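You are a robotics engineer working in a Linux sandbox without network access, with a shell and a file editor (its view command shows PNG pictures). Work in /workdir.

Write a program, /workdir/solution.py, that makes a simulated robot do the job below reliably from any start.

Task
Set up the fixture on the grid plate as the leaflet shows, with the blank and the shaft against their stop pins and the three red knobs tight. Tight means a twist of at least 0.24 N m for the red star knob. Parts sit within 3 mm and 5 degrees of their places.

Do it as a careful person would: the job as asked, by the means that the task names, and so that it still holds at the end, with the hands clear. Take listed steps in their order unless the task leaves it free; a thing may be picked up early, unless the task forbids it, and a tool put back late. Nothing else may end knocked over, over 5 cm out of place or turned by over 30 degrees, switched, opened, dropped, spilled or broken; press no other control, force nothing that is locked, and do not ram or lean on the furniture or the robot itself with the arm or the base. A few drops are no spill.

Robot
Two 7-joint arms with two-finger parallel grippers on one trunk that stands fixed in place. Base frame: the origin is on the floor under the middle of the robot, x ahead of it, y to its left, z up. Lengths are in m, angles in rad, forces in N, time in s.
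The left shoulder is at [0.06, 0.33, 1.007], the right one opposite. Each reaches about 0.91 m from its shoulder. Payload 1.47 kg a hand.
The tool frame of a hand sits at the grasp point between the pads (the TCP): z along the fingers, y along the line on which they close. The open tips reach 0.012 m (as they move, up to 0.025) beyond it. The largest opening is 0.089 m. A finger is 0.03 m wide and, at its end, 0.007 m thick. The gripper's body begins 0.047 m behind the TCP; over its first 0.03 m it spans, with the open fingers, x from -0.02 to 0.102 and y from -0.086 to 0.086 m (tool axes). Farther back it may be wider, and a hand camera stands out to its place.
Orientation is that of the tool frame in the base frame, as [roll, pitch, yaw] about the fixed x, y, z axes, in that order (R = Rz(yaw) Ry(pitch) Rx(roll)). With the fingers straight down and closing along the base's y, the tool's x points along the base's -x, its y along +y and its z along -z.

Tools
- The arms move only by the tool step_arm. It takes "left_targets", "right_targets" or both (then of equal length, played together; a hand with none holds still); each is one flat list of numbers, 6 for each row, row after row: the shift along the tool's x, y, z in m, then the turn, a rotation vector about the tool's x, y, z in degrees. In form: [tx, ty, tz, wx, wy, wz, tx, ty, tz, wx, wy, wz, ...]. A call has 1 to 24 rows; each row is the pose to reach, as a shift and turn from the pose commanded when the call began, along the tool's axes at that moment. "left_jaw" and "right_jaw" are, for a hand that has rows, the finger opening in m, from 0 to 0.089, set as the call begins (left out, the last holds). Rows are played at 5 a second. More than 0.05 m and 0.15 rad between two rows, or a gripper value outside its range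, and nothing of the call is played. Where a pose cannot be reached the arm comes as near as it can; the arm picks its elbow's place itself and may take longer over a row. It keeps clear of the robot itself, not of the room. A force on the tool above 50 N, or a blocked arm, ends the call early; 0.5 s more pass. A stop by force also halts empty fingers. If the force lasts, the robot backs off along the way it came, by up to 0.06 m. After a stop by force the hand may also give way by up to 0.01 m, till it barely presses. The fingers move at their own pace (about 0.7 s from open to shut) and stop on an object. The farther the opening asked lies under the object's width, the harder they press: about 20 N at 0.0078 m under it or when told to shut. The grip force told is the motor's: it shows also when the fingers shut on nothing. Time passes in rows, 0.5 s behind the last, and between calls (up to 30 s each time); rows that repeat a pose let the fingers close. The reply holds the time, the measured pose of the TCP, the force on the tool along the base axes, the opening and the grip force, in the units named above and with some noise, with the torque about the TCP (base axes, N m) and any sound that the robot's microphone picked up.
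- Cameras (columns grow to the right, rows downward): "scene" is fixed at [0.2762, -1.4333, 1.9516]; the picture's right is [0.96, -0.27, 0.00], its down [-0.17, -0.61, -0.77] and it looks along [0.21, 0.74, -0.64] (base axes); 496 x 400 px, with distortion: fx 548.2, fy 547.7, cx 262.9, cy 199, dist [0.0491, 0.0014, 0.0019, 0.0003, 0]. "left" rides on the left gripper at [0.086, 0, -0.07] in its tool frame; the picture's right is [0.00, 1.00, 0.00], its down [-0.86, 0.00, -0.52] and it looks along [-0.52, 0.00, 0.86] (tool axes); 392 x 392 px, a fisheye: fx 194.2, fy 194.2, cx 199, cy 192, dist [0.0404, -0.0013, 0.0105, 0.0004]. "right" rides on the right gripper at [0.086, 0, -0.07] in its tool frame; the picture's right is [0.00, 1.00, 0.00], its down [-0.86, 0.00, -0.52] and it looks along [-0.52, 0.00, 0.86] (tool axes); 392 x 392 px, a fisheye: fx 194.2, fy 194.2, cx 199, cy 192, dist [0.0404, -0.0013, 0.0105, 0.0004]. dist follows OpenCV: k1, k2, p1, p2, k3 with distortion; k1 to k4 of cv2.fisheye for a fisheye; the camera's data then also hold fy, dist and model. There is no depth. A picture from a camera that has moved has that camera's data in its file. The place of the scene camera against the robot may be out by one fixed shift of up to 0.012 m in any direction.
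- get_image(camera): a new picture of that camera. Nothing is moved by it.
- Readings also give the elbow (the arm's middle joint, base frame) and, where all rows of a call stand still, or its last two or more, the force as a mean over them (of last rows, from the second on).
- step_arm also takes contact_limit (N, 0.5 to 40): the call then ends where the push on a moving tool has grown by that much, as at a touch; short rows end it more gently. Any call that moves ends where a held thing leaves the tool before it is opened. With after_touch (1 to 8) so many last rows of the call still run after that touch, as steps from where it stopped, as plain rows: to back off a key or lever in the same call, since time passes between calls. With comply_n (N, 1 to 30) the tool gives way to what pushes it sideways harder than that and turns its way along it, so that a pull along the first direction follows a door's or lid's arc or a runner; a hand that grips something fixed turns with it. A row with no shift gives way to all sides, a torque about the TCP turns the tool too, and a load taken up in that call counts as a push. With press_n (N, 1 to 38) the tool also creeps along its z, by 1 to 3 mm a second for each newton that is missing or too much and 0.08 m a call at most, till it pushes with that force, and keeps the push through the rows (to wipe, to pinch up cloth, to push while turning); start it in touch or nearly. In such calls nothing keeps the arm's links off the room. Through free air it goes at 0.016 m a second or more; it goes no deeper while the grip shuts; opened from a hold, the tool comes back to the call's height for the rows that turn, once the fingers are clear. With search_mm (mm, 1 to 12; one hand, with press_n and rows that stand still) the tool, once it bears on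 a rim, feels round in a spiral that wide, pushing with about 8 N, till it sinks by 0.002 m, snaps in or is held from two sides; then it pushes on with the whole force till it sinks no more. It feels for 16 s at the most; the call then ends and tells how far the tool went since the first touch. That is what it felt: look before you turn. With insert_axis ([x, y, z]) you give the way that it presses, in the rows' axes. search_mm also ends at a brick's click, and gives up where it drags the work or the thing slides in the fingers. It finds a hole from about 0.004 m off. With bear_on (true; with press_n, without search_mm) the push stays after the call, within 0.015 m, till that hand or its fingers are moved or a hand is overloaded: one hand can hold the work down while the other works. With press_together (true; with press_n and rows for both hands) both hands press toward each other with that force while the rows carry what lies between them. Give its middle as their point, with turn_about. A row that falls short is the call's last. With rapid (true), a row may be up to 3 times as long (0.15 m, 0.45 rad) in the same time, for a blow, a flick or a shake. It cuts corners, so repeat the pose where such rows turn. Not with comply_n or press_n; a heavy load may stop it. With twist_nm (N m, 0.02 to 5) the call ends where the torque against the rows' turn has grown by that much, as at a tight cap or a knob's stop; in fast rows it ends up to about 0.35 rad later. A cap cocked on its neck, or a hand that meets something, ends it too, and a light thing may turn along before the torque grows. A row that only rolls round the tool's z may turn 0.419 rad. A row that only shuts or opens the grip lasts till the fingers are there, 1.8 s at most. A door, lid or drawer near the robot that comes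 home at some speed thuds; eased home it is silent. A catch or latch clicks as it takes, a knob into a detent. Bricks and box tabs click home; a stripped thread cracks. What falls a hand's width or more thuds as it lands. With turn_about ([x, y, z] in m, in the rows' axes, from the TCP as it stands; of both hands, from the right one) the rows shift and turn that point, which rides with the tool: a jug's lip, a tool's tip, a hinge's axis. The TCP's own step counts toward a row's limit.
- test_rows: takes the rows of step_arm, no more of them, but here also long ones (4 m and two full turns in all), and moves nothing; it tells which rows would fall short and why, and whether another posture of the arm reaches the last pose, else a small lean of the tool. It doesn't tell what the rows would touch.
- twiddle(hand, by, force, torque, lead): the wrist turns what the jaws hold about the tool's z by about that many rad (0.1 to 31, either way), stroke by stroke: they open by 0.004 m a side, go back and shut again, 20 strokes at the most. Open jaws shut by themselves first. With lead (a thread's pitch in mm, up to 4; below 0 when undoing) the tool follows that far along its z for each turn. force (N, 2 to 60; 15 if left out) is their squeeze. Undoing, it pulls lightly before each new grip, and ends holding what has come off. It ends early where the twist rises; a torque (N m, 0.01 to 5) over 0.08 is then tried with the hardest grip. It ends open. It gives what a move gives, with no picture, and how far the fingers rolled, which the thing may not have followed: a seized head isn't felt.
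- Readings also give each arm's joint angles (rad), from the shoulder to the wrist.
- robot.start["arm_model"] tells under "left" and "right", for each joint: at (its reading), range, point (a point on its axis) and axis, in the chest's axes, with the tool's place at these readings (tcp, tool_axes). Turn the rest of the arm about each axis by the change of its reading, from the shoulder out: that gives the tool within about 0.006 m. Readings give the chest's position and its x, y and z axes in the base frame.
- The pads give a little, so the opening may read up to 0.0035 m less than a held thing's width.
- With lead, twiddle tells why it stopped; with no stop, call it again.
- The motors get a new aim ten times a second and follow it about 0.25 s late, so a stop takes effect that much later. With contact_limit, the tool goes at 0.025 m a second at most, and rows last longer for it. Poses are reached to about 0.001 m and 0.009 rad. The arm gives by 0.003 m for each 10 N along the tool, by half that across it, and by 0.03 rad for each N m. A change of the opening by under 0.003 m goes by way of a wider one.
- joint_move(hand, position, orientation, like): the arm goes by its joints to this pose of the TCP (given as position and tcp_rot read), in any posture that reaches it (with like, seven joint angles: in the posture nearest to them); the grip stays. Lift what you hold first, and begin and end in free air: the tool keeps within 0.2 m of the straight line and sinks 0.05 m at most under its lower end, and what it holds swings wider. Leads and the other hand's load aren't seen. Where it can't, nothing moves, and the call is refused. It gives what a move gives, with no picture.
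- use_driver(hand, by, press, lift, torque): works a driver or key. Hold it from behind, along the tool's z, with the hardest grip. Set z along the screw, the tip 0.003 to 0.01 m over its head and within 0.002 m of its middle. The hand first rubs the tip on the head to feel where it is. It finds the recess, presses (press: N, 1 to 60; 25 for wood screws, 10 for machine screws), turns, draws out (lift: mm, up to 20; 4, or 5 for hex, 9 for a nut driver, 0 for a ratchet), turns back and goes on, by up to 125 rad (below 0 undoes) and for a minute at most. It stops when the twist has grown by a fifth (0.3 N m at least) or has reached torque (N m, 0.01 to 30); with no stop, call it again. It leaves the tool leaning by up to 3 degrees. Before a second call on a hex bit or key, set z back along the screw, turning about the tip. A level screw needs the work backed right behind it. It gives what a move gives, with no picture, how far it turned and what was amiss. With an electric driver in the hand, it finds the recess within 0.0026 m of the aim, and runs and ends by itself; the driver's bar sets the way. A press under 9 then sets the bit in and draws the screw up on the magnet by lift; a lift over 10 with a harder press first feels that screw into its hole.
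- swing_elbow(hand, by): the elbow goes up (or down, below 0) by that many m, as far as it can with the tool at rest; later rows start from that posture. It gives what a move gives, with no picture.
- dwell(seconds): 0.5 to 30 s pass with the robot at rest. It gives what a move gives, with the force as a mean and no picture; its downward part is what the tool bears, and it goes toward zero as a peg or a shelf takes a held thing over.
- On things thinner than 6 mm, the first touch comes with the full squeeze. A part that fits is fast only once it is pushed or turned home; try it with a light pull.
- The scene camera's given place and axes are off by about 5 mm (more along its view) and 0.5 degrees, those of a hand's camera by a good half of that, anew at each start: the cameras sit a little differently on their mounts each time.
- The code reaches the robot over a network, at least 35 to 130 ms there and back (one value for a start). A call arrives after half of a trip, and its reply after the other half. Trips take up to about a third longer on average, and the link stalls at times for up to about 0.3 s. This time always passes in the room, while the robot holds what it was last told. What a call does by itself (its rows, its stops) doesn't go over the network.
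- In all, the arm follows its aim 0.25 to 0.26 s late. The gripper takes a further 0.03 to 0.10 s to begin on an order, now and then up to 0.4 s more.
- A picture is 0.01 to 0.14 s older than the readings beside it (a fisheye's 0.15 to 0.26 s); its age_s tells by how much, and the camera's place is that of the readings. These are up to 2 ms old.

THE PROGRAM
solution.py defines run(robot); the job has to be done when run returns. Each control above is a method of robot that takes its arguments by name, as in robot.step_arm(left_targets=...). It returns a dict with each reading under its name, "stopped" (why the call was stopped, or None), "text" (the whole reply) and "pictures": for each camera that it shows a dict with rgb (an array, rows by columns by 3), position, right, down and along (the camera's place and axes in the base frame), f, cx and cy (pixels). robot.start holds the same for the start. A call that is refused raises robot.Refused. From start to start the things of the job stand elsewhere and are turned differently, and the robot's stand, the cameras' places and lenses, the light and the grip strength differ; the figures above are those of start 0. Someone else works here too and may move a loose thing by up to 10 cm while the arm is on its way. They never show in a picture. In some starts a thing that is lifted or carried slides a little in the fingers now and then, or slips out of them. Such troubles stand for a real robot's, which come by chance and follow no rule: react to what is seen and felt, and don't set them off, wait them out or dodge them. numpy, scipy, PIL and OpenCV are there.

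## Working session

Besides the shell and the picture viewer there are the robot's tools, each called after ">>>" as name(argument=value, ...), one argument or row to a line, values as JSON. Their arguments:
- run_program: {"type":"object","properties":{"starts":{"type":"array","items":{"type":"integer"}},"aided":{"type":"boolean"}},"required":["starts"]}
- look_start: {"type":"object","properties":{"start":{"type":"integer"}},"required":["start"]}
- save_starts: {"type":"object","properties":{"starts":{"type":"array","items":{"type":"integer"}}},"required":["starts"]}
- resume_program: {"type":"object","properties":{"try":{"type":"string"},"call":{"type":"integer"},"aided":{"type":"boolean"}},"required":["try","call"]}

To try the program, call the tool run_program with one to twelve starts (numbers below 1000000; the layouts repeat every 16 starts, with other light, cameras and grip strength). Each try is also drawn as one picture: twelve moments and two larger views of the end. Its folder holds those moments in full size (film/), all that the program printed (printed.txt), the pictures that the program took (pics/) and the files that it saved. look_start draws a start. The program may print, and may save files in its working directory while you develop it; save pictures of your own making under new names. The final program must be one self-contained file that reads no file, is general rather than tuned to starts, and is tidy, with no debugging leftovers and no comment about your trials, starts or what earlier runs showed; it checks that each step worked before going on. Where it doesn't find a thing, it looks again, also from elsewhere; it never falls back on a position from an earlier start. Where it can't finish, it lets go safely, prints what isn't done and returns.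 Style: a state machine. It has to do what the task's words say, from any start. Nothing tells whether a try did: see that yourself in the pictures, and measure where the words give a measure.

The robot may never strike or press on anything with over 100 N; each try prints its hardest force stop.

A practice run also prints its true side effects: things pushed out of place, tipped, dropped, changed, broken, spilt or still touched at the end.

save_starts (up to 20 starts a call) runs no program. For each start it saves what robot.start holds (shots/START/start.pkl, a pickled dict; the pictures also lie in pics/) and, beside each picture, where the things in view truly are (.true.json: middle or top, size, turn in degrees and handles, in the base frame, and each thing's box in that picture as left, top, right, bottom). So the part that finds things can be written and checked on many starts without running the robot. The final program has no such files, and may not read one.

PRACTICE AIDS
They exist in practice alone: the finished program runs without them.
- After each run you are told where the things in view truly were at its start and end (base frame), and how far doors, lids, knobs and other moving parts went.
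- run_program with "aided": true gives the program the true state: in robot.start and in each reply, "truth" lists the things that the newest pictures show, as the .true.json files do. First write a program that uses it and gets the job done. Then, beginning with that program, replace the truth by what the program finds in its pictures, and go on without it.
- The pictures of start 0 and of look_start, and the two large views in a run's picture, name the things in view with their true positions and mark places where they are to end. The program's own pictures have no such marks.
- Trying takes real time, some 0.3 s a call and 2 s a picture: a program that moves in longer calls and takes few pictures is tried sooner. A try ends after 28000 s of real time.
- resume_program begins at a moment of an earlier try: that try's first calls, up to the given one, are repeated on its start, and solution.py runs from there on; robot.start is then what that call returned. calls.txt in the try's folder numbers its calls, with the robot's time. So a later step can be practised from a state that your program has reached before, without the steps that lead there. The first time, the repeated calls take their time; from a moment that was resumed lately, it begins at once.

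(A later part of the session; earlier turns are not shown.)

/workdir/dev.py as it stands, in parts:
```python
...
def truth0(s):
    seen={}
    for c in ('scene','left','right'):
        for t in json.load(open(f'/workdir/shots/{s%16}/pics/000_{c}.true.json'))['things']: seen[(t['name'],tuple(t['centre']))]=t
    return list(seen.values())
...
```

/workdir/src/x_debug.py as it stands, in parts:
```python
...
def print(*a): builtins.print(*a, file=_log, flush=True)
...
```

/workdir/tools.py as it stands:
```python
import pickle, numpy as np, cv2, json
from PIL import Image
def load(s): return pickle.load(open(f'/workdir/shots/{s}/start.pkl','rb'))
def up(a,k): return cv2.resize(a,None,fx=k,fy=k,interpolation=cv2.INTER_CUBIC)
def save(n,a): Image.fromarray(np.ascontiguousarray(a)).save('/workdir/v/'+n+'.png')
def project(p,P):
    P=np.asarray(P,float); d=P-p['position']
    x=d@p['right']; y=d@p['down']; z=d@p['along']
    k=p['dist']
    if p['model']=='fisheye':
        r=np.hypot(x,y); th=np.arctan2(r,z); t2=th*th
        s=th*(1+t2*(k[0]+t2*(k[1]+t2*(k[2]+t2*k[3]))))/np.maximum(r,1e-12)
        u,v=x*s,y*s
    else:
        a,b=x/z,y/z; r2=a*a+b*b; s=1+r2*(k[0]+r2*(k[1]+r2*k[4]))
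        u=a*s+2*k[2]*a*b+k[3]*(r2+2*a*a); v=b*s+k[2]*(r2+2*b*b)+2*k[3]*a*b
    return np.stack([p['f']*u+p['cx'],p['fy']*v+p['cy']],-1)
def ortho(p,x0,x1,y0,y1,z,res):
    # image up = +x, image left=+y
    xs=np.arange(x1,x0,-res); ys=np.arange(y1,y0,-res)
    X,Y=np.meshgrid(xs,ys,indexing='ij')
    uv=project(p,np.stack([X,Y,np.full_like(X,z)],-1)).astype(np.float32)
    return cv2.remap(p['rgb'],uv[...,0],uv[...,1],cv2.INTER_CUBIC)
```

```bash
cd /workdir && sed -n 1,340p src/g_job.py
```

```text
# ---------------------------------------------------------------- the job

class Step:
    """One line of the leaflet: a kind of part and its place in the plate's frame."""

    def __init__(self, kind, place):
        self.kind, self.place = kind, place
        self.thing, self.twist, self.troubles = None, 0.0, 0

    def is_done(self):
        return self.thing is not None and (self.kind is not KNOB or self.twist >= TIGHT)

    def __str__(self):
        row, column = np.round(self.place.p[:2] / PITCH).astype(int)
        return f'the {self.kind.name} at row {row}, column {column}'


SHAFT_LEVEL = 0.0182
STEPS = ([(PAD, Pose(hole(ij))) for ij in PAD_HOLES] + [(PIN, Pose(hole(ij))) for ij in PIN_HOLES]
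         + [(POST, Pose(hole(ij))) for ij in POST_HOLES] + [(VEE, Pose(hole((i, -1)))) for i in (1, -1)]
         + [(SHAFT, flat(0.012, -PITCH, SHAFT_LEVEL)), (BLANK, flat(0.002, 0.084, PAD.high[2]))]
         + [(STRAP, flat(*hole(ij, CLAMP_LEVEL), yaw)) for ij, yaw in zip(STUDS, (180, 90, 0))]
         + [(KNOB, Pose(hole(ij, CLAMP_LEVEL + STRAP.high[2]))) for ij in STUDS])
# No finger fits between the seated shaft and its stud, so the shaft is let go on the vees' far flank.
SHAFT_RELEASE = np.array([-0.005, 0.0055, 0.0055])
HEADROOM = 0.020
OVERTRAVEL = 0.0005
THREAD, LEAD = 0.009, 0.00125
TIGHT, FIRM = 0.26, 0.31
SURE, LIKELY = 0.78, 0.62
TROUBLES_PER_STEP = 8

# How far a part may be off its place in the plate's frame, from and to, and turned by how many degrees.
TOLERANCES = {BLANK: ((-0.0005, -0.0005, -0.002), (0.0022, 0.0022, 0.002), 2.0),
              SHAFT: ((-0.0006, -0.002, -0.002), (0.0024, 0.002, 0.002), 2.0),
              STRAP: ((-0.0022, -0.0022, -0.003), (0.0022, 0.0022, 0.003), 2.5),
              KNOB: ((-0.003, -0.003, -0.003), (0.003, 0.003, THREAD + 0.003), 8.0)}
PEG_TOLERANCE = ((-0.003, -0.003, -0.004), (0.003, 0.003, 0.004), 8.0)

# Where the hands look from: offset from the plate's middle, heading and tilt.
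PLATE_LOOKS = {'right': [((-0.04, -0.02, 0.16), 20, 30), ((-0.06, 0.0, 0.14), -40, 10),
                         ((-0.06, -0.02, 0.14), 80, 10), ((-0.02, -0.02, 0.14), 20, 45)],
               'left': [((-0.04, 0.05, 0.16), -25, 30), ((-0.07, 0.07, 0.14), 30, 15),
                        ((-0.07, 0.07, 0.14), -85, 15), ((-0.02, 0.05, 0.14), -25, 45)]}
RACK_LOOKS = [((-0.08, 0.34, 0.16), 0, 28), ((-0.16, 0.30, 0.13), 0, 30)]
BENCH_LOOKS = [((-0.20, -0.26, 0.15), 0, 28), ((-0.18, -0.40, 0.15), 0, 28),
               ((0.02, -0.36, 0.15), -10, 30), ((0.0, -0.24, 0.15), 10, 30)]
# From the plate's middle: where the bench is searched, and where a part may be set down for a new grip.
SEARCH_AREAS = [(x, y, 0.0) for x in (-0.10, 0.10) for y in np.arange(-0.5, 0.55, 0.2)]
SPOTS = [(-0.160, y, -PLATE_THICKNESS) for y in (0.0, 0.06, -0.06, 0.12)] + [
    (x, y, -PLATE_THICKNESS) for x in (-0.11, -0.02) for y in (-0.26, -0.36)]


class Job:
    """The state machine. Each state is a method that returns the next one; any Trouble leads to `recover`."""

    def __init__(self, robot):
        self.robot = robot
        self.arms = {name: Arm(robot, name) for name in ('right', 'left')}
        self.steps = [Step(*step) for step in STEPS]
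        self.step = self.steps[0]
        self.furniture, self.stock, self.trail, self.phantoms = [], [], [], []
        self.plate = self.cradle = self.busy = self.move = self.held = self.stray = self.arrival = None
        self.calibrated = self.straps_checked = False

    def run(self):
        state = self.unfold
        while state:
            print('==', state.__name__, self.step)  #D
            self.robot.tag = f'{state.__name__} {self.step.kind.name}'  #D
            try:
                state = state()
            except (Trouble, self.robot.Refused) as trouble:
                print(f'Trouble with {self.step}: {trouble}.')
                builtins.print(int(self.busy.reading['t']), state.__name__, f'{self.step}: {trouble}'[4:150])  #D
                self.step.troubles += 1
                state = self.recover if self.step.troubles <= TROUBLES_PER_STEP else self.give_up

    # ---- what is where

    def things(self):
        return self.furniture + self.stock + [step.thing for step in self.steps if step.thing]

    def place(self, step):
        return self.plate * step.place

    def spots(self):
        return self.plate(SPOTS)

    def free_places(self, kind, things):
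        """Where a part may be set down as it lies, with a cost for each."""
        if kind is SHAFT and self.cradle:
            return [(0.0, self.cradle * flat(0, 0, CRADLE_LEVEL, yaw)) for yaw in (0, 180)]
        return resting_places(kind, np.eye(3), self.spots(), things)

    def offset(self, step, thing):
        """How far a thing is from the step's place, along the plate's axes."""
        return (thing.pose.p - self.place(step).p) @ self.plate.R

    def is_in_place(self, step, thing):
        low, high, degrees = TOLERANCES.get(step.kind, PEG_TOLERANCE)
        offset, kind = self.offset(step, thing), thing.kind
        turned = wrap(thing.pose.yaw - self.place(step).yaw, kind.period) if kind.period else 0.0
        tilt = abs(np.degrees(thing.pose.R[2, 0])) if kind is SHAFT else thing.pose.tilt
        print('offset', kind.name, offset * 1000, round(turned, 1), round(tilt, 1))  #D
        return kind is step.kind and np.all((low <= offset) & (offset <= high)) and max(abs(turned), tilt) <= degrees

    def holds(self):
        return self.held is not None and abs(self.move.arm.opening - self.move.grasp.width) < 0.004

    def expect_hold(self):
        if not self.holds():
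            raise Trouble('the fingers do not hold it')

    # ---- getting about

    def clear_level(self, *poses):
        """The height of the tool at which hand and load, turned as in any of the poses, pass over everything."""
        points = hand_points(0.03)
        if self.held:
            points = np.vstack([points, self.held(self.move.grasp.kind.points)])
        tallest = max([self.plate.p[2] + STUD_HEIGHT] + [thing.top for thing in self.things()])
        return tallest + HEADROOM + max(-(points @ pose.R.T)[:, 2].min() for pose in poses)

    def route(self, arm, goal):
        """The way to the goal, or to the clear level over it. A steep hand rights itself before it turns."""
        level = self.clear_level(arm.pose, goal)
        ends = []
        for pose in (arm.pose, goal):
            pose = within_reach(arm, pose.shifted(max(level - pose.p[2], 0) * UP))
            heading, tilt, _ = lean_of(pose.R)
            ends.append([pose, within_reach(arm, Pose(pose.p, lean(heading, 25)))] if tilt > STEEP_TILT - 8 else [pose])
        return ends[0][int(arm.pose.p[2] > level - 0.003):] + ends[1][::-1]

    def park(self, arm):
        arm.go(*self.route(arm, arm.home), rest=0, tolerance=0.05)
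        arm.unfold()

    def travel(self, arm, goal, jaw=None):
        """Takes a hand to the goal, with the other hand parked."""
        if self.busy not in (None, arm):
            self.park(self.busy)
        self.busy = arm
        route = self.route(arm, goal)
        stopped = arm.follow(route, jaw=jaw, rest=3)
        if arm.is_wound():
            print('WOUND', arm.read('joint angles'))  #D
            self.park(arm)
        if stopped or not arm.is_at(route[-1], 0.004):
            arm.go(*self.route(arm, goal), jaw=jaw, rest=3)
        if not arm.is_at(goal, 0.004):
            arm.go(goal, step=0.02, rest=3)

    def look_from(self, arm, offset, heading, tilt):
        self.travel(arm, Pose(self.plate.p + offset, lean(heading, tilt)), jaw=0.089)
        return arm.look()

    def look_round(self, point):
        """Pictures of a spot from four sides."""
        arm = min(self.arms.values(), key=lambda a: np.linalg.norm(point - a.shoulder) - 0.06 * (a is self.busy))
        heading = bearing(arm, point)
        R = lean(heading, 12 if np.linalg.norm((point - arm.shoulder)[:2]) < 0.70 else 30)
        views = []
        for ahead, aside in ((-0.05, -0.08), (-0.12, 0), (-0.05, 0.08), (0, 0)):
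            x, y, _ = point + yawed(heading) @ [ahead, aside, 0]
            tool = Pose((min(x, self.plate.p[0] + PLATE_HALF[0]), y, self.clear_level(Pose(R=R))), R)
            self.travel(arm, within_reach(arm, tool, EASY_REACH), jaw=0.089)
            views.append(arm.look())
        return views

    def descend(self, arm, tool):
        """Lowers the open fingers round a part and shuts them."""
        if arm.follow([tool], step=0.01, contact_limit=5):
            arm.snags.append(tool)
            raise Trouble('the fingers met something on the way down')
        arm.trim(tool)
        arm.grip(0)

    def rise(self, arm):
        arm.go(arm.pose.shifted(HOVER * UP), step=0.02, rest=3)

    # ---- states: getting to know the bench

    def unfold(self):
        for arm in self.arms.values():
            arm.unfold()
        return self.find_plate

    def find_plate(self):
        """Finds the plate, and with its pattern of holes the true places of the hand cameras."""
        self.plate = spot_plate(View(self.robot.get_image(camera='scene')['pictures']['scene']))
        for arm in self.arms.values():
            self.plate = self.plate or spot_plate(arm.look())
        if self.plate is None:
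            raise Trouble('the grid plate is not to be seen')
        views = {name: [self.look_from(arm, *look) for look in PLATE_LOOKS[name]] for name, arm in self.arms.items()}
        rough = spot_plate(views['right'][0]) or spot_plate(views['left'][0]) or self.plate
        self.plate, mounts, misfit = calibrate(views, rough, {name: arm.mount for name, arm in self.arms.items()})
        print('plate', self.plate.p, self.plate.yaw, misfit)  #D
        if misfit > 0.5:
            raise Trouble('the grid plate does not match its pictures')
        for name, mount in mounts.items():
            self.arms[name].mount = mount
        foot = self.plate.shifted(-PLATE_THICKNESS * UP)
        self.furniture = [Thing(BENCH, foot), Thing(PLATE, foot)]
        self.furniture += [Thing(PLATE_CLAMP, foot * flat(0, side * 0.160, 0)) for side in (-1, 1)]
        self.furniture += [Thing(STUD, self.plate * Pose(hole(ij))) for ij in STUDS]
        self.calibrated = True
        return self.survey_bench

    def survey_bench(self):
        """Finds the loose parts beside the plate."""
        views = [self.look_from(self.arms['right'], *look) for look in BENCH_LOOKS]
        low, high = self.plate([(-0.24, -0.62, 0), (0.28, -0.07, 0)])
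        self.stock = [thing for thing in self.stock if thing.kind.upright.pegs or thing is self.stray]
        for kind in (BLANK, SHAFT, KNOB, STRAP):
            wanted = (sum(step.kind is kind and not step.thing for step in self.steps)
                      - sum(thing.kind.upright is kind for thing in self.stock))
            for merit, thing in seek(kind, views, low, high, self.things(), fallen=False)[:wanted] if wanted else []:
                print('found', kind.name, thing.pose.p, thing.pose.yaw, merit)  #D
                if merit > LIKELY:
                    self.stock.append(thing)
                    if kind is SHAFT and self.cradle is None:
                        self.cradle = flat(*thing.pose.p[:2], self.furniture[0].top, thing.pose.yaw)
                        self.furniture.append(Thing(CRADLE, self.cradle))
        return self.choose

    def survey_rack(self):
        """Finds the rack, and with it the parts in its slots."""
        views = [self.look_from(self.arms['left'], *look) for look in RACK_LOOKS]
        low, high = self.plate([(-0.27, 0.13, 0), (0.18, 0.63, 0)])
        rack, support = max((fit(RACK, pose, views) for _, pose in hunt(RACK, self.furniture[0].top, views, low, high, 3)),
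                            key=lambda fitted: fitted[1], default=(None, 0.0))
        print('rack', rack.p, rack.yaw, support)  #D
        if support < 0.5:
            raise Trouble('the rack is not to be seen')
        rack = flat(*rack.p, wrap(rack.yaw, 180))
        self.furniture.append(Thing(RACK, rack))
        self.stock += [Thing(kind, rack * flat(*xy, RACK_THICKNESS)) for kind, xy in RACK_SLOTS]
        return self.choose

    def search(self):
        """Looks for the step's part: first where it was last, then ever farther over the bench."""
        step, place = self.step, self.place(self.step)
        near = self.trail[-1] if self.trail else place.p
        areas = sorted(self.plate(SEARCH_AREAS), key=lambda area: np.linalg.norm(area - near))
        best, searched = (LIKELY, None), []
        for area in self.trail[::-1] + areas:
            if any(np.linalg.norm((area - other)[:2]) < 0.05 for other in searched):
                continue
            searched.append(area)
            views = self.look_round(area)
            likely = [Thing(step.kind, place)] if np.linalg.norm((area - place.p)[:2]) < 0.1 else []
            for merit, thing in seek(step.kind, views, area - 0.13, area + 0.13, self.things(), likely)[:2]:
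                print('maybe', thing.centre, round(merit, 2), np.round(thing.note, 2))  #D
                if merit < LIKELY - 0.1 or best[0] > SURE:
                    break
                close = views if np.linalg.norm((thing.centre - area)[:2]) < 0.04 else self.look_round(thing.centre)
                for merit, thing in seek(step.kind, close, thing.centre - 0.02, thing.centre + 0.02, self.things(), [thing])[:1]:
                    print('close', [(round(m, 2), ([t.kind.upright] + t.kind.upright.fallen).index(t.kind), round(t.pose.tilt)) for m, t in seek.rated[:6]], np.round(thing.note, 2))  #D
                    merit -= 0.1 * sum(np.linalg.norm(thing.centre - phantom) < 0.01 for phantom in self.phantoms)
                    best = max(best, (merit, thing), key=lambda rated: rated[0])
            if best[0] > SURE:
                break
        thing = best[1]
        if thing is None:
            raise Trouble('it is nowhere to be seen')
        print('FOUND', thing.kind.name, ([step.kind] + step.kind.fallen).index(thing.kind), thing.centre, round(thing.pose.yaw), round(thing.pose.tilt), round(best[0], 2))  #D
        self.robot.compare(thing)  #D
        self.trail = [thing.centre]
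        if self.is_in_place(step, thing):
            return self.run_down if step.kind is KNOB else self.accept
        self.stray = thing
        self.stock.append(thing)
        return self.survey_bench if step.troubles % 3 == 2 and not step.kind.pegs else self.choose

    # ---- states: moving a part

    def choose(self):
        self.move = None
        if not any(thing.kind is RACK for thing in self.furniture):
            return self.survey_rack
        step = next((step for step in self.steps if not step.thing), None)
        if step is None:
            return self.choose_knob
        if step.kind is KNOB and not self.straps_checked:
            return self.check_straps
        self.step = step
        return self.plan if any(thing.kind.upright is step.kind for thing in self.stock) else self.search

    def plan(self):
        """Chooses the next move: to the part's place if that can be done, or else one that prepares it."""
        kind, place, things, arms = self.step.kind, self.place(self.step), self.things(), self.arms.values()
        sources = [self.stray] if self.stray else [thing for thing in self.stock if thing.kind is kind]
        others = [thing for thing in things if thing is not sources[0]]
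        upright, level = sources[0].kind is kind, sources[0].pose.tilt < 8
        move, self.arrival = Move(), {BLANK: self.lay_blank, SHAFT: self.lay_shaft, STRAP: self.slip_on,
                                      KNOB: self.screw_on}.get(kind, self.insert)
        if upright and level:
            move = plan_fitting(arms, sources, place.shifted(self.plate.R @ SHAFT_RELEASE) if kind is SHAFT else place, things)
            for other in self.steps:
                if move.cost > 4 and kind.pegs and other.kind is kind and other is not self.step and not other.thing:
                    first = plan_fitting(arms, sources, self.place(other), things)
                    first.cost += 1.5 + plan_fitting(arms, [Thing(kind, self.place(other))], place, things).cost
                    move = min(move, first, key=lambda m: m.cost)
        elif level:
            move, self.arrival = plan_roll(arms, sources[0], self.spots(), others), self.set_down
        if move.grasp is None or move.cost == np.inf:
            move = plan_fetch(arms, sources[0], self.free_places(sources[0].kind, others), others)
            self.arrival = self.set_down
        if move.grasp is None:
            self.stock.remove(sources[0])
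            self.stray, self.trail = None, [sources[0].centre]
            raise Trouble('there is no way to take hold of it')
        self.move = move
        print('plan', round(move.cost, 2), self.arrival.__name__, move.arm.name, np.round(lean_of((move.start * move.grasp.tool).R)), np.round(lean_of((move.end * move.grasp.tool).R)), round(move.grasp.width, 4), move.start.p, move.end.p)  #D
        return self.approach

    def approach(self):
        """Hovers over the part and makes sure that it is still there."""
        move, arm, kind = self.move, self.move.arm, self.move.thing.kind
        hover = (move.start * move.grasp.tool).shifted(HOVER * UP)
        wide = min(move.grasp.open + 0.02, 0.089)
        self.travel(arm, hover, wide if crowding(hover, wide, self.things()) < 1 else move.grasp.open)
        view = arm.look()
        pose, support = fit(kind, move.start, [view], floor=move.start.p[2] if kind.pegs else -np.inf)
        merit, shift = 0.6 * support + 0.4 * likeness(kind, pose, [view]), np.linalg.norm(pose.p - move.start.p)
        print('refit', (pose.p - move.start.p) * 1000, round(pose.yaw - move.start.yaw, 1), round(support, 2), round(merit, 2))  #D
        is_stray, self.stray = move.thing is self.stray, None
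        self.stock.remove(move.thing)
        self.trail = [move.thing.centre]
        if not is_stray and (support < 0.4 or merit < 0.55 or shift > 0.004):
            self.move = None
            return self.search
        if not is_stray and not kind.pegs:
            move.start = pose
        return self.pick
```

```bash
cd /workdir && sed -n 341,660p src/g_job.py; cat src/x_debug.py; cat build.py
```

```text
    def pick(self):
        move, arm = self.move, self.move.arm
        tool = move.start * move.grasp.tool
        arm.go(tool.shifted(0.035 * UP), jaw=move.grasp.open)
        self.descend(arm, tool)
        print('width', arm.opening, (arm.pose.p - tool.p) * 1000)  #D
        if abs(arm.opening - move.grasp.width) > 0.004:
            self.phantoms.append(move.thing.centre)
            raise Trouble('the fingers did not close on it')
        meant = move.grasp.tool.inv()
        self.held = meant.shifted(((arm.pose.inv() * move.start).p - meant.p) * [1, 0, 1])
        arm.go(arm.pose.shifted(0.02 * UP), step=0.008, rest=0)
        self.expect_hold()
        return self.carry

    def carry(self):
        move, arm = self.move, self.move.arm
        tool = move.end * self.held.inv()
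        self.travel(arm, tool.shifted((self.clear_level(tool) - tool.p[2]) * UP))
        self.expect_hold()
        self.trail.append(move.end.p)
        self.robot.in_hand(self)  #D
        return self.arrival

    def lower(self, tool, height):
        """Brings the held part down to a height over a pose of the tool. True if it met something before."""
        arm = self.move.arm
        arm.go(tool.shifted((height + 0.010) * UP), step=0.015, rest=1)
        if arm.follow([tool.shifted(height * UP)], step=0.005, contact_limit=5):
            return True
        arm.trim(tool.shifted(height * UP))
        return False

    def sink(self, entry):
        """Lowers the held part into or over its mate, which it meets `entry` above its place."""
        arm, tool = self.move.arm, self.move.end * self.held.inv()
        if not self.lower(tool, entry + 0.002):
            arm.feel(-(entry + 0.004) * UP, 7)
        print('sink', (arm.pose.p - tool.p) * 1000)  #D
        if arm.pose.p[2] - tool.p[2] > 0.006:
            arm.search(10, 4)
            print('searched', (arm.pose.p - tool.p) * 1000)  #D
        self.expect_hold()
        if arm.pose.p[2] - tool.p[2] > 0.006:
            raise Trouble('it does not go home')

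    def insert(self):
        self.sink(PEG_LENGTH)
        return self.release

    def slip_on(self):
        self.sink(STUD_HEIGHT - CLAMP_LEVEL)
        return self.release

    def lay_blank(self):
        """Lowers the blank to just over its pads, slides it up to the pins and sets it down."""
        arm, tool = self.move.arm, self.move.end * self.held.inv()
        x, y, _ = self.plate.R.T
        clear = tool.shifted(-0.002 * x - 0.003 * y)
        arm.go(Pose((*clear.p[:2], arm.pose.p[2]), clear.R))
        self.lower(clear, 0.050)
        arm.feel((tool.p[2] + 0.002 - arm.pose.p[2]) * UP, 5)
        if arm.pose.p[2] - tool.p[2] > 0.006:
            raise Trouble('it met something on the way down')
        snug = tool.shifted(OVERTRAVEL * (x + y))
        for _ in range(3):
            rest = (snug.p - arm.pose.p) * [1, 1, 0]
            if np.linalg.norm(rest) < 0.0003 or arm.feel(rest, 5, 0.001):
                break
        print('blank', (arm.pose.p - tool.p) * 1000)  #D
        arm.feel(-0.006 * UP, 4, 0.001)
        print('blank', (arm.pose.p - tool.p) * 1000)  #D
        self.expect_hold()
        return self.release

    def lay_shaft(self):
        arm, tool = self.move.arm, self.move.end * self.held.inv()
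        self.lower(tool, 0.045)
        arm.feel((tool.p[2] - 0.003 - arm.pose.p[2]) * UP, 4)
        print('down', (arm.pose.p - tool.p) * 1000)  #D
        self.expect_hold()
        if arm.pose.p[2] - tool.p[2] > 0.005:
            raise Trouble('it met something on the way down')
        self.held = None
        arm.grip(self.move.grasp.width + 0.004)
        arm.go(arm.pose.shifted(0.06 * UP), step=0.005)
        return self.push_shaft

    def push_shaft(self):
        """Pushes the shaft along its vees up to the stop pin, with the shut fingers."""
        arm, ahead = self.move.arm, self.plate.R[:, 0]
        R = lean(self.plate.yaw, 25)
        end = self.place(self.step)([SHAFT.low[0] + OVERTRAVEL, 0, SHAFT.middle])
        touch = Pose(end - R @ [FINGER_HALF_WIDTH, 0, tip_depth(0)], R)
        start = touch.shifted(-0.016 * ahead)
        self.travel(arm, start.shifted(0.06 * UP), jaw=0)
        if arm.feel(-0.06 * UP, 4, 0.01):
            raise Trouble('there is no room behind it')
        stopped = arm.follow([touch.shifted(-0.0015 * ahead)], 0.002, contact_limit=8)
        for _ in range(4):
            rest = (touch.p - arm.pose.p) @ ahead
            if stopped or rest < 0.0002:
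                break
            stopped = arm.feel(min(rest, 0.0009) * ahead, 5, 0.001)
        print('push', (arm.pose.p - touch.p) * 1000)  #D
        arm.go(start, start.shifted(0.06 * UP), rest=3)
        return self.check

    def set_down(self):
        """Sets the held part down on the bench, to take it anew."""
        arm, tool = self.move.arm, self.move.end * self.held.inv()
        if not self.lower(tool, 0.004):
            arm.feel(-0.007 * UP, 2.5, 0.001)
        print('down', (arm.pose.p - tool.p) * 1000)  #D
        self.held = None
        arm.grip(self.move.grasp.loose)
        self.rise(arm)
        self.move = None
        return self.search

    def release(self):
        self.held = None
        self.move.arm.grip(self.move.grasp.loose)
        self.rise(self.move.arm)
        return self.check

    def check(self):
        """Looks whether the part sits where it was put."""
        kind, arm = self.step.kind, self.move.arm
        if kind.pegs:
            pose, support = fit(kind, self.move.end, [arm.look()], floor=self.plate.p[2])
            print('placed', (pose.p - self.move.end.p) * 1000, round(support, 2))  #D
            if np.linalg.norm(self.move.end.p - self.place(self.step).p) > 0.001:
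                self.stock.append(Thing(kind, self.move.end))
                return self.choose
            if support > 0.4 and np.linalg.norm(pose.p - self.move.end.p) < 0.003:
                return self.accept
        elif self.sits_well(self.step):
            return self.accept
        self.step.troubles += 1
        self.move = None
        return self.search

    def sits_well(self, step):
        """Whether pictures from all round show the step's part in its place."""
        place = self.place(step)
        pose, support = fit(step.kind, place, self.look_round(place.p), np.eye(6)[[0, 1, 2, 4, 5]], (5, 4, 2.5, 1.5, 1.5))
        print('sits', round(support, 2))  #D
        self.robot.compare(Thing(step.kind, pose))  #D
        return support > 0.35 and self.is_in_place(step, Thing(step.kind, pose))

    def accept(self):
        self.step.thing = Thing(self.step.kind, self.place(self.step))
        self.trail, self.phantoms = [], []
        for arm in self.arms.values():
            arm.snags = []
        return self.choose

    def check_straps(self):
        """Before the knobs go on: a loose strap may have been turned since it was put on."""
        for step in self.steps:
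            if step.kind is STRAP and not self.has_knob(step) and not self.sits_well(step):
                self.step, step.thing, self.trail = step, None, [self.place(step).p]
                step.troubles += 1
                return self.search if step.troubles <= TROUBLES_PER_STEP else self.give_up
        self.straps_checked = True
        return self.choose

    def has_knob(self, strap):
        return any(step.kind is KNOB and step.thing and np.allclose(step.place.p[:2], strap.place.p[:2])
                   for step in self.steps)

    # ---- states: the knobs

    def stroke(self, arm, tool, sweep, height):
        """Turns the gripped knob through the sweep, down along its thread. True once it has seated."""
        rows = [(stance * tool).shifted((height - LEAD * SWEEP_STEP * k / 360) * UP) for k, stance in enumerate(sweep)]
        stopped = arm.play(rows[1:] + rows[-1:], twist_nm=0.15)
        print('stroke', stopped)  #D
        return bool(stopped)

    def knob_grasp(self):
        """The arm, grasp and sweep for turning the step's knob on its stud."""
        arm, things = self.arms['right'], [thing for thing in self.things() if thing is not self.step.thing]
        options = [(cost, grasp, grasp.sweep(arm, self.place(self.step), things)) for cost, grasp in grasps(KNOB)]
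        _, grasp, sweep = min(options, key=lambda option: option[0] + 20 / (len(option[2]) + 0.1))
        if len(sweep) < 6:
            raise Trouble('there is no room to turn it')
        return arm, grasp, sweep

    def screw_on(self):
        """Sets the knob on its stud, starts it on the thread, and tries with a light pull that it has caught."""
        arm, tool = self.move.arm, self.held.inv()
        sweep = self.move.grasp.sweep(arm, self.place(self.step), self.things())
        for _ in range(2):
            if not self.lower(sweep[0] * tool, THREAD + 0.003) and not arm.feel(-0.008 * UP, 4, 0.001):
                raise Trouble('it did not meet its stud')
            height = (arm.pose * self.held).p[2] - sweep[0].p[2]
            print('down', height, len(sweep))  #D
            self.stroke(arm, tool, sweep, height)
            self.expect_hold()
            before = arm.pose
            caught = arm.feel(0.003 * UP, 3, 0.001)
            print('pull', caught, (arm.pose.p - before.p) * 1000, arm.force)  #D
            if caught:
                arm.go(before)
                self.held = None
                arm.grip(self.move.grasp.open + 0.002)
                self.rise(arm)
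                return self.run_down
            arm.go(arm.pose.shifted(0.010 * UP))
        raise Trouble('it does not catch the thread')

    def run_down(self):
        """Turns the knob, stroke by stroke, till it seats on the strap."""
        arm, grasp, sweep = self.knob_grasp()
        self.move = Move(0.0, arm, grasp)
        drop = LEAD * SWEEP_STEP * (len(sweep) - 1) / 360
        back = [(stance * grasp.tool).shifted(drop * UP) for stance in sweep[::-1]]
        self.travel(arm, back[-1].shifted(HOVER * UP), jaw=grasp.open + 0.002)
        self.descend(arm, back[-1])
        for count in range(int(1.25 * THREAD / drop)):
            if abs(arm.opening - grasp.width) > 0.004:
                raise Trouble('the fingers did not close on it')
            seated = self.stroke(arm, grasp.tool, sweep, drop)
            arm.grip(grasp.open + 0.002)
            if seated:
                print('turns', (count + 1) * drop / LEAD)  #D
                self.rise(arm)
                return self.accept
            arm.play(back[1:] + back[-1:])
            arm.grip(0)
        raise Trouble('it does not seat')

    def choose_knob(self):
        self.step = next((step for step in self.steps if not step.is_done()), self.step)
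        return self.inspect if self.step.is_done() else self.tighten

    def tighten(self):
        """Turns the seated knob on degree by degree, till the wrist feels a firm twist."""
        step, (arm, grasp, sweep) = self.step, self.knob_grasp()
        self.move = Move(0.0, arm, grasp)
        tool = sweep[max(len(sweep) // 2 - 5, 0)] * grasp.tool
        self.travel(arm, tool.shifted(HOVER * UP), jaw=grasp.open + 0.002)
        self.descend(arm, tool)
        twists = [0.0]
        while len(twists) < min(80, SWEEP_STEP * (len(sweep) - 1)) and step.twist < FIRM:
            twists.append(arm.nudge(-1.0, self.place(step).p))
            step.twist = max(step.twist, min(twists[-2:]))
        print('twists', np.round(twists, 2).tolist(), arm.read('grasp_force'))  #D
        arm.grip(grasp.open + 0.002)
        self.rise(arm)
        if not step.is_done():
            step.thing, self.trail = None, [self.place(step).p]
            raise Trouble('it is not tight')
        return self.choose

    # ---- states: when something has gone wrong, and the end

    def recover(self):
        """Gets the hand clear. A part still in it is set down for a new grip; any other is looked for."""
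        if not self.calibrated:
            return self.unfold
        arm, move = self.busy, self.move
        self.straps_checked = False
        if self.holds() and not arm.feel(0.025 * UP, 12, 0.005):
            things = self.things()
            R = np.eye(3) if move.end.tilt < 45 else turn(np.pi / 2 * Y)
            places = self.free_places(move.grasp.kind, things) if move.end.tilt < 45 else resting_places(
                move.grasp.kind, R, self.spots(), things)
            _, end = best_place(arm, move.grasp, places, things)
            if end:
                move.end, self.arrival = end, self.set_down
                return self.carry
        if self.held:
            self.trail.append((arm.pose * self.held).p)
        self.held = self.move = None
        if move and move.arm is arm:
            arm.grip(max(arm.opening, move.grasp.loose))
        arm.feel(max(self.clear_level(arm.pose) - arm.pose.p[2], 0) * UP, 15, 0.01)
        if arm.is_wound():
            self.park(arm)
        return self.search if self.trail and not self.stray and not self.step.thing else self.choose

    def inspect(self):
        """A last look at the work and the straps."""
        for step in self.steps:
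            if step.kind in (SHAFT, BLANK, STRAP) and not self.sits_well(step):
                print(f'Not seen in its place at the end: {step}.')
                builtins.print(f'END: {step} not in place')  #D
        return self.finish

    def give_up(self):
        """Lowers a part that is still held till it rests on something, and lets go."""
        arm = self.busy
        with contextlib.suppress(Trouble, self.robot.Refused):
            if self.holds():
                arm.feel((self.furniture[0].top - arm.pose.p[2]) * UP, 4, 0.005)
            if self.move:
                self.held = None
                arm.grip(max(arm.opening, self.move.grasp.loose))
                self.rise(arm)
        return self.finish

    def finish(self):
        with contextlib.suppress(Trouble, self.robot.Refused):
            if self.busy:
                self.park(self.busy)
        left = [str(step) for step in self.steps if not step.is_done()]
        print('Not done: ' + '; '.join(left) + '.' if left else 'The fixture is set up and the knobs are tight.')
        builtins.print('left', len(left), 'twists', [round(s.twist, 2) for s in self.steps if s.kind is KNOB])  #D


def run(robot):
    Job(robot).run()


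import pickle, builtins
_log = open('log.txt', 'w')
def print(*a): builtins.print(*a, file=_log, flush=True)
np.set_printoptions(precision=4, suppress=True, linewidth=200)
class Spy:
    """dev only: logs calls, keeps pictures"""
    def __init__(s, robot):
        s.r = robot; s.start = robot.start; s.Refused = robot.Refused; s.last = robot.start; s.n = 0; s.np = 0; s.h = 'right'; s.tag = ''; s.truth = robot.start.get('truth')
    def true_of(s, kind, centre):
        key = kind.name.split()[-1] if kind.name not in ('strap clamp', 'vee block') else kind.name.split()[0]
        T = [t for t in s.truth or [] if key in t['name']]
        return min(T, key=lambda t: np.linalg.norm(np.array(t['centre']) - centre), default=None)
    def compare(s, thing):
        k = thing.kind.upright; P = thing.pose * thing.kind.frame
        c = P((k.points.min(0) + k.points.max(0)) / 2); t = s.true_of(k, c)
        if t: print('truth - seen', np.round((np.array(t['centre']) - c) * 1000, 1), 'tilt', t.get('tilt'), round(P.tilt), 'yaw', t['yaw'], round(P.yaw, 1))
    def in_hand(s, job):
        if s.truth is None: return
        arm = job.move.arm; v = arm.look(); kind = job.move.grasp.kind; pose = v.tool * job.held
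        ahead = unit(v.tool.R[:, 0] * [1, 1, 0]); seen, support = fit(kind, pose, [v], np.array([[*ahead, 0, 0, 0]]))
        print('in hand', round((seen.p - pose.p) @ ahead * 1000, 1), round(support, 2), arm.opening); s.compare(Thing(kind, pose))
    def __getattr__(s, name):
        fn = getattr(s.r, name)
        def call(**kw):
            r = fn(**kw); s.n += 1
            if name == 'get_image':
                h = kw['camera']; p = dict(r['pictures'][h]); p.update(cam=h, tag=s.tag, n=s.n, truth=r.get('truth'), state={k: v for k, v in s.last.items() if k not in ('pictures', 'text', 'truth', 'arm_model')})
                s.truth = r.get('truth'); f = open(f'pics{s.np // 50:02d}.pkl', 'ab'); pickle.dump(p, f); f.close(); print(f'  #{s.n} pic {s.np} {h}'); s.np += 1
                return r
            s.last = r
            h = kw.get('hand') or ('left' if 'left_targets' in kw else 'right' if 'right_targets' in kw else s.h); s.h = h
            if h + '_position' not in r: print(f'  #{s.n}', name, r['text']); return r
            R = Rotation.from_euler('xyz', r[h + '_tcp_rot']).as_matrix()
            opt = {k: (np.round(v, 4).tolist() if not isinstance(v, (str, bool)) else v) for k, v in kw.items() if not k.endswith('targets') and k not in ('hand', 'like', 'position', 'orientation')}
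            extra = [l for l in r['text'].split('\n') if not l.startswith(('t:', 'left_', 'right_', 'chest', 'left joints', 'right joints')) and l != r['stopped']]
            print(f"  #{s.n} {r['t']} {name[:4]} {h[0]} n{len(kw.get(h + '_targets', [])) // 6} {r[h + '_position']} {np.round(lean_of(R), 1).tolist()} F{r[h + '_wrist_force']} T{r[h + '_ft_torque']} o{r[h + '_opening']} g{r[h + '_grasp_force']} q{np.round(r[h + '_joint angles'], 1).tolist()}", opt or '', (r['stopped'] or '').replace('stopped in row','STOP').replace('the force on the tool changed by as much as was asked; the commanded pose now lies on the row\'s line, as far along as the tool got','touch').replace(' (right hand)','').replace(' (left hand)',''), extra or '')
            return r
        return call
_run = run
def run(robot):
    try: _run(Spy(robot))
    except Exception:
        import traceback; print(traceback.format_exc()); builtins.print(traceback.format_exc()[-200:])
import sys,glob,os
# usage: build.py [experiment.py]   (final: build.py --final)
parts=sorted(p for p in glob.glob('/workdir/src/*.py') if not os.path.basename(p).startswith('x_'))
text=''.join(open(p).read() for p in parts)
if '--final' in sys.argv: text=''.join(l for l in text.splitlines(True) if not l.rstrip().endswith('#D'))
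else:
    text+=open('/workdir/src/x_debug.py').read()
    for a in sys.argv[1:]: text+='\n'+open(a).read()
open('/workdir/solution.py','w').write(text); compile(text,'solution.py','exec'); print(len(text.split('\n')),'lines')
```

```bash
cd /workdir && cat dev.py t18.py lg; cat kin.py | head -60; ls runs shots; nproc; free -g
```

```text
import pickle,sys,numpy as np,cv2,json
from tools import up,save,load
def src(*names):
    g={}
    for n in names: exec(compile(open(f'/workdir/src/{n}.py').read(),n,'exec'),g)
    return g
def gam(a,g=0.7): return (255*(np.clip(a,0,255)/255.)**g).astype(np.uint8)
def setup(g,run,start):
    Pose=g['Pose']; from scipy.spatial.transform import Rotation as Rot
    P=pickle.load(open(f'/workdir/runs/{run}/pics.pkl','rb'))
    d=load(start%16); nom={}
    for h in ('left','right'):
        T=Pose(d[h+'_position'],Rot.from_euler('xyz',d[h+'_tcp_rot']).as_matrix())
        nom[h]=T.inv()*g['camera_pose'](d['pictures'][h])
    def view(i,m=nom):
        p=P[i];h=p['cam']
        return g['View'](p,g['camera_pose'](p)*nom[h].inv(),m[h],p['state'][h+'_opening'])
    return P,nom,view
def rundir(run):
    import glob,os
    return f'/workdir/runs/{run}' if os.path.isdir(f'/workdir/runs/{run}') else glob.glob(f'/workdir/runs/{run}*')[0]
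def pics(run):
    import glob
    P=[]
    for n in sorted(glob.glob(rundir(run)+'/pics*.pkl')):
        f=open(n,'rb')
        while True:
            try: P.append(pickle.load(f))
            except EOFError: break
    return P
def setup2(g,run,start):
    Pose=g['Pose']; from scipy.spatial.transform import Rotation as Rot
    P=pics(run); nom={}
    for h in ('left','right'):
        M=[Pose(p['state'][h+'_position'],Rot.from_euler('xyz',p['state'][h+'_tcp_rot']).as_matrix()).inv()*g['camera_pose'](p) for p in P if p['cam']==h][:1]
        if M: nom[h]=M[0]
    def view(i,m=nom):
        p=P[i];h=p['cam']
        return g['View'](p,g['camera_pose'](p)*nom[h].inv(),m[h],p['state'][h+'_opening'])
    return P,nom,view

def truth0(s):
    seen={}
    for c in ('scene','left','right'):
        for t in json.load(open(f'/workdir/shots/{s%16}/pics/000_{c}.true.json'))['things']: seen[(t['name'],tuple(t['centre']))]=t
    return list(seen.values())
def draw(view,items,k=3,g=0.7):
    im=up(gam(view.rgb*100,g),k).copy()
    for kind,pose in items:
        p,_=kind.outline(pose,view.camera.p)
        for u,v in (view.project(p)+0.5)*k-0.5: cv2.circle(im,(int(round(u)),int(round(v))),0 if k<4 else 1,(0,255,0),-1)
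    return im
from dev import *
from t15 import drops
import time
g=src('a_head','b_view','c_plate','d_parts'); globals().update(g)
K={k.name:k for k in (PAD,PIN,POST,VEE,BLANK,SHAFT,STRAP,KNOB)}
def world(run):
    P,nom,view=setup2(g,run,0)
    views={'right':[view(i) for i in range(4)],'left':[view(i) for i in range(4,8)]}
    plate,m,_=calibrate(views,spot_plate(views['right'][0]),nom)
    bench=plate.p[2]-PLATE_THICKNESS
    rv=[view(8,m),view(9,m)]
    rack=fit(RACK,hunt(RACK,bench,rv,(0.45,0.05),(0.9,0.55),1)[0][1],rv)[0]; rack=flat(*rack.p,wrap(rack.yaw,180))
    F=[Thing(BENCH,flat(*plate.p[:2],bench)),Thing(PLATE,plate.shifted(-PLATE_THICKNESS*UP)),Thing(RACK,rack)]
    F+=[Thing(PLATE_CLAMP,plate*flat(0,s*0.16,-PLATE_THICKNESS)) for s in (-1,1)]+[Thing(STUD,plate*Pose(hole(ij))) for ij in STUDS]
    return P,(lambda i:view(i,m)),plate,rack,F
if __name__=='__main__':
  ims=[]
  for run in sys.argv[1:]:
    P,view,plate,rack,F=world(run); _,D=drops(run)
    known=[Thing(k,rack*flat(*xy,RACK_THICKNESS)) for k,xy in RACK_SLOTS]; last=10
    H={PAD:PAD_HOLES,PIN:PIN_HOLES,POST:POST_HOLES}
    for i,name,c,new in D:
        kind=K[name]
        # bookkeeping from the log: remove picked slots, add placed
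        L=open(f'runs/{run}/log.txt').read(); L=L[:L.index(f'pic {i} ')]
        import re
        stock=list(known); placed=[]
        plans=re.findall(r'== plan (.*)\nplan \S+ \S+ \S+ \[(.*?)\] \S+ \[(.*?)\]((?:.|\n)*?)(?=== plan|\Z)',L)
        for nm,a,b,rest in plans:
            a=np.array(a.split(),float); b=np.array(b.split(),float)
            stock=[t for t in stock if np.linalg.norm(t.pose.p-a)>0.005]; placed=[t for t in placed if np.linalg.norm(t.pose.p-a)>0.005]
            if 'placed' in rest: placed.append(Thing(K[nm],Pose(b)))
        if not kind.pegs:
            fs=re.findall(r'found (.*?) \[(.*?)\] (\S+)',L); picked=[np.array(a.split(),float) for _,a,_,_ in plans]
            for nm,a,yaw in fs:
                a=np.array(a.split(),float)
                if min(np.linalg.norm(a-q) for q in picked)>0.005: stock.append(Thing(K[nm],flat(*a[:2],0.74+0.008*(nm=='shaft'),float(yaw))))
        lost=globals().setdefault('lost'+run,[])
        V=[view(i+k) for k in range(3)]
        t0=time.time(); R=seek(kind,V,c-0.13,c+0.13,F+stock+placed+lost); dt=time.time()-t0
        m,t=R[0]
        other=[(m2,t2) for m2,t2 in R if np.linalg.norm(t2.centre-t.centre)>0.015]
        alt=[(m2,t2) for m2,t2 in R if np.linalg.norm(t2.centre-t.centre)<=0.015 and t2.kind is not t.kind]
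        way=([kind]+kind.fallen).index(t.kind)
        print(run[-2:],i,name[:9],f'way{way} m{m:.2f}',np.round(t.note,2),np.round(t.centre[:2]-c,3),f'z{t.pose.p[2]:.3f} tilt{t.pose.tilt:.0f} alt {alt[0][0] if alt else 0:.2f} other {other[0][0] if other else 0:.2f} {dt:.0f}s',[(np.round(np.array(q['centre'][:2])-c,3).tolist(),q.get('tilt',0)) for q in new])
        if m>0.55: lost.append(t)
        row=[]
        for v in V[1:]:
            u=np.clip(v.project(t.centre).astype(int),50,342); im=draw(v,[(t.kind,t.pose)],k=2)[2*u[1]-100:2*u[1]+100,2*u[0]-100:2*u[0]+100].copy(); row.append(im)
        im=np.hstack(row); cv2.putText(im,f'{run[-2:]} {i} {name} w{way} {m:.2f}',(2,12),0,0.45,(255,255,0),1); ims.append(im)
  ims+=[ims[0]*0]*(-len(ims)%4)
  save('a',np.vstack([np.hstack(ims[k:k+4]) for k in range(0,len(ims),4)]))
#!/bin/bash
grep -v '^  #' /workdir/runs/$1*/log.txt | grep -v '^== \(choose\|appro\|pick\|carry\|insert\|release\|check\)' | cut -c1-200
import numpy as np
from scipy.spatial.transform import Rotation as Rot
def rodr(a,t):
    K=np.array([[0,-a[2],a[1]],[a[2],0,-a[0]],[-a[1],a[0],0]])
    return np.eye(3)+np.sin(t)*K+(1-np.cos(t))*K@K
class Kin:
    def __init__(s,m,chest):
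        s.at=np.array(m['at']); s.lo,s.hi=np.array(m['range']).T
        s.pt=np.array(m['point'])+chest; s.ax=np.array(m['axis']); s.ax/=np.linalg.norm(s.ax,axis=1)[:,None]
        s.tcp=np.array(m['tcp'])+chest; s.R=np.array(m['tool_axes']).T
    def fk(s,q,jac=False):
        R=np.eye(3); t=np.zeros(3); P=[];A=[]
        for i in range(7):
            P.append(R@s.pt[i]+t); A.append(R@s.ax[i])
            Ri=rodr(s.ax[i],q[i]-s.at[i]); t=t+R@(s.pt[i]-Ri@s.pt[i]); R=R@Ri
        p=R@s.tcp+t; P=np.array(P); A=np.array(A)
        if jac: return p,R@s.R,np.vstack([np.cross(A,p-P).T,A.T]),P
        return p,R@s.R
    def ik(s,p,R,q,n=100):
        q=np.array(q,float)
        for k in range(n):
            a,B,J,_=s.fk(q,True)
            e=np.r_[p-a,Rot.from_matrix(R@B.T).as_rotvec()*0.3]; J[3:]*=0.3
            if np.linalg.norm(e)<1e-5: break
            dq=J.T@np.linalg.solve(J@J.T+1e-4*np.eye(6),e)
            q=np.clip(q+dq/max(1,np.abs(dq).max()/0.3),s.lo,s.hi)
        return q,np.linalg.norm(e)
runs:
002_start5
003_start0
004_start0
005_start4
006_start4
007_start11
007_start13
007_start24
007_start42
007_start60
007_start7
008_start0
009_start0
010_start0
011_start0
012_start0
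013_start0
014_start0
015_start0
016_start0
017_start0
018_start1
018_start2
018_start3
018_start4
019_start1
019_start10
019_start2
019_start5
019_start6
019_start7
019_start8
019_start9
020_start19
020_start27
020_start28
020_start30

shots:
0
1
10
11
12
13
14
15
2
3
4
5
6
7
8
9
2
               total        used        free      shared  buff/cache   available
Mem:               3           0           3           0           0           3
Swap:              0           0           0
```

```bash
cd /workdir && cat > /tmp/q.py <<'E'
from dev import *
for s in (0,5):
    for t in truth0(s): print(t['name'],t['centre'],t.get('size'),t.get('yaw'))
    print()
E
PYTHONPATH=. python3 /tmp/q.py; ls t1[0-7].py; head -30 t13.py t16.py t17.py | cut -c1-220
```

```text
t10.py
t11.py
t12.py
t13.py
t14.py
t15.py
t16.py
t17.py
==> t13.py <==
from dev import *
import time
g=src('a_head','b_view','c_plate','d_parts','e_arm','f_plan','g_job'); globals().update(g)
class A: pass
arm=A(); arm.shoulder=np.array([0.06,-0.33,1.007]); plate=flat(.72,-.08,.762)
things=[Thing(STUD,plate*Pose(hole(ij))) for ij in STUDS]+[Thing(k,plate*p) for k,p in STEPS if k is not KNOB]
for k,p in STEPS[-3:]:
    t=time.time()
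    print([(gr.tilt,len(gr.sweep(arm,plate*p,things))) for _,gr in grasps(KNOB)],time.time()-t)

==> t16.py <==
from dev import *
from kin import *
g=src('a_head','b_view','c_plate','d_parts','e_arm','f_plan'); globals().update(g)
d=load(0)
for h,s,y in (('right',-1,-0.14),('right',-1,-0.33),('left',1,0.0)):
    K=Kin(d['arm_model'][h],np.array(d['chest position']))
    sh=np.array([0.06,0.33*s,1.007])
    b=np.degrees(np.arctan2(y-sh[1],0.565-sh[0]))
    q=np.array([np.radians(b),0.3,0,1.7,0,1.1,0])
    way=[((0.565,y,0.89),b,-24),((0.565,y,0.89),b,0),((0.565,y,0.89),b,30),((0.565,y,0.89),b,45),((0.565,y,0.89),b,66),((0.565,y,0.77),b,66),((0.565,y,0.89),b,66),((0.565,y,0.89),b,0),((0.565,y,0.89),b-s*70,-24),((0.565,
    prev=way[0]
    for w in way:
        for t in np.linspace(0,1,20):
            p=np.array(prev[0])*(1-t)+np.array(w[0])*t; R=lean(prev[1]*(1-t)+w[1]*t,prev[2]*(1-t)+w[2]*t)
            q,e=K.ik(p,R,q)
        print(h,np.round(p,3),round(w[1]),w[2],np.round(q,2),round(e,4),np.round(K.fk(q,True)[3][[3,5]],3).tolist()); prev=w

==> t17.py <==
from dev import *
g=src('a_head','b_view','c_plate','d_parts'); globals().update(g)
ims=[]
for run in ('018_start1','019_start2','019_start5','019_start6','019_start7','019_start8','019_start9','019_start10'):
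    P,nom,view=setup2(g,run,0)
    x=np.arange(0.78,1.1,0.002); y=np.arange(-0.45,0.3,0.002)
    im=np.zeros((len(x),len(y),3)); n=np.zeros((len(x),len(y),1))
    for i in (3,7):
        rgb,seen=view(i).from_above(x,y,0.74); im+=rgb*seen[...,None]; n+=seen[...,None]
    im=up(gam(90*im/np.maximum(n,1))[::-1,::-1].copy(),2)
    for xx in (0.85,0.9,0.95): cv2.line(im,(0,int((1.1-xx)/0.001)),(750,int((1.1-xx)/0.001)),(255,0,0),1)
    for yy in (-0.3,-0.2,-0.1,0,0.1,0.2): cv2.line(im,(int((0.3-yy)/0.001),300),(int((0.3-yy)/0.001),320),(255,0,0),1)
    cv2.putText(im,f'{run}',(2,12),0,0.45,(255,255,0),1); ims.append(im)
save('a',np.vstack([np.hstack(ims[k:k+2]) for k in range(0,8,2)]))Traceback (most recent call last):
  File "/tmp/q.py", line 1, in <module>
    from dev import *
  File "/workdir/dev.py", line 1, in <module>
    import pickle,sys,numpy as np,cv2,json
ModuleNotFoundError: No module named 'cv2'
```

```bash
cd /workdir && echo $PYTHONPATH; cp /tmp/q.py q.py; python3 q.py | cut -c1-150
```

```text
red-banded rest pad [0.566, 0.334, 0.76] [0.024, 0.024, 0.024] -94.0
red-banded rest pad [0.563, 0.283, 0.76] [0.024, 0.024, 0.024] -94.0
red-banded rest pad [0.559, 0.232, 0.76] [0.024, 0.024, 0.024] -94.0
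blue-banded stop pin [0.556, 0.181, 0.768] [0.016, 0.016, 0.04] -94.0
blue-banded stop pin [0.553, 0.13, 0.768] [0.016, 0.016, 0.04] -94.0
blue-banded stop pin [0.624, 0.33, 0.768] [0.016, 0.016, 0.04] -94.0
blue-banded stop pin [0.621, 0.279, 0.768] [0.016, 0.016, 0.04] -94.0
yellow-banded heel post [0.617, 0.228, 0.778] [0.018, 0.018, 0.06] -94.0
yellow-banded heel post [0.614, 0.177, 0.778] [0.018, 0.018, 0.06] -94.0
yellow-banded heel post [0.611, 0.126, 0.778] [0.018, 0.018, 0.06] -94.0
black vee block [0.681, 0.284, 0.768] [0.076, 0.02, 0.04] -94.0
black vee block [0.673, 0.164, 0.768] [0.076, 0.02, 0.04] -94.0
square aluminium blank [0.86, -0.346, 0.758] [0.056, 0.1, 0.036] -105.0
turned aluminium shaft [0.815, -0.484, 0.763] [0.03, 0.14, 0.03] -65.0
steel strap clamp [0.59, -0.328, 0.746] [0.076, 0.024, 0.012] -96.0
steel strap clamp [0.558, -0.233, 0.746] [0.076, 0.024, 0.012] -72.0

red-banded rest pad [0.629, 0.39, 0.76] [0.024, 0.024, 0.024] -89.0
red-banded rest pad [0.63, 0.339, 0.76] [0.024, 0.024, 0.024] -89.0
red-banded rest pad [0.632, 0.288, 0.76] [0.024, 0.024, 0.024] -89.0
blue-banded stop pin [0.633, 0.237, 0.768] [0.016, 0.016, 0.04] -89.0
blue-banded stop pin [0.634, 0.186, 0.768] [0.016, 0.016, 0.04] -89.0
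blue-banded stop pin [0.687, 0.391, 0.768] [0.016, 0.016, 0.04] -89.0
blue-banded stop pin [0.688, 0.34, 0.768] [0.016, 0.016, 0.04] -89.0
yellow-banded heel post [0.689, 0.29, 0.778] [0.018, 0.018, 0.06] -89.0
yellow-banded heel post [0.691, 0.239, 0.778] [0.018, 0.018, 0.06] -89.0
yellow-banded heel post [0.692, 0.188, 0.778] [0.018, 0.018, 0.06] -89.0
black vee block [0.748, 0.351, 0.768] [0.076, 0.02, 0.04] -89.0
black vee block [0.751, 0.231, 0.768] [0.076, 0.02, 0.04] -89.0
square aluminium blank [0.795, -0.301, 0.758] [0.056, 0.1, 0.036] -102.0
turned aluminium shaft [0.736, -0.517, 0.763] [0.03, 0.14, 0.03] -112.0
steel strap clamp [0.564, -0.295, 0.746] [0.076, 0.024, 0.012] -76.0
steel strap clamp [0.614, -0.293, 0.746] [0.076, 0.024, 0.012] -89.0
```

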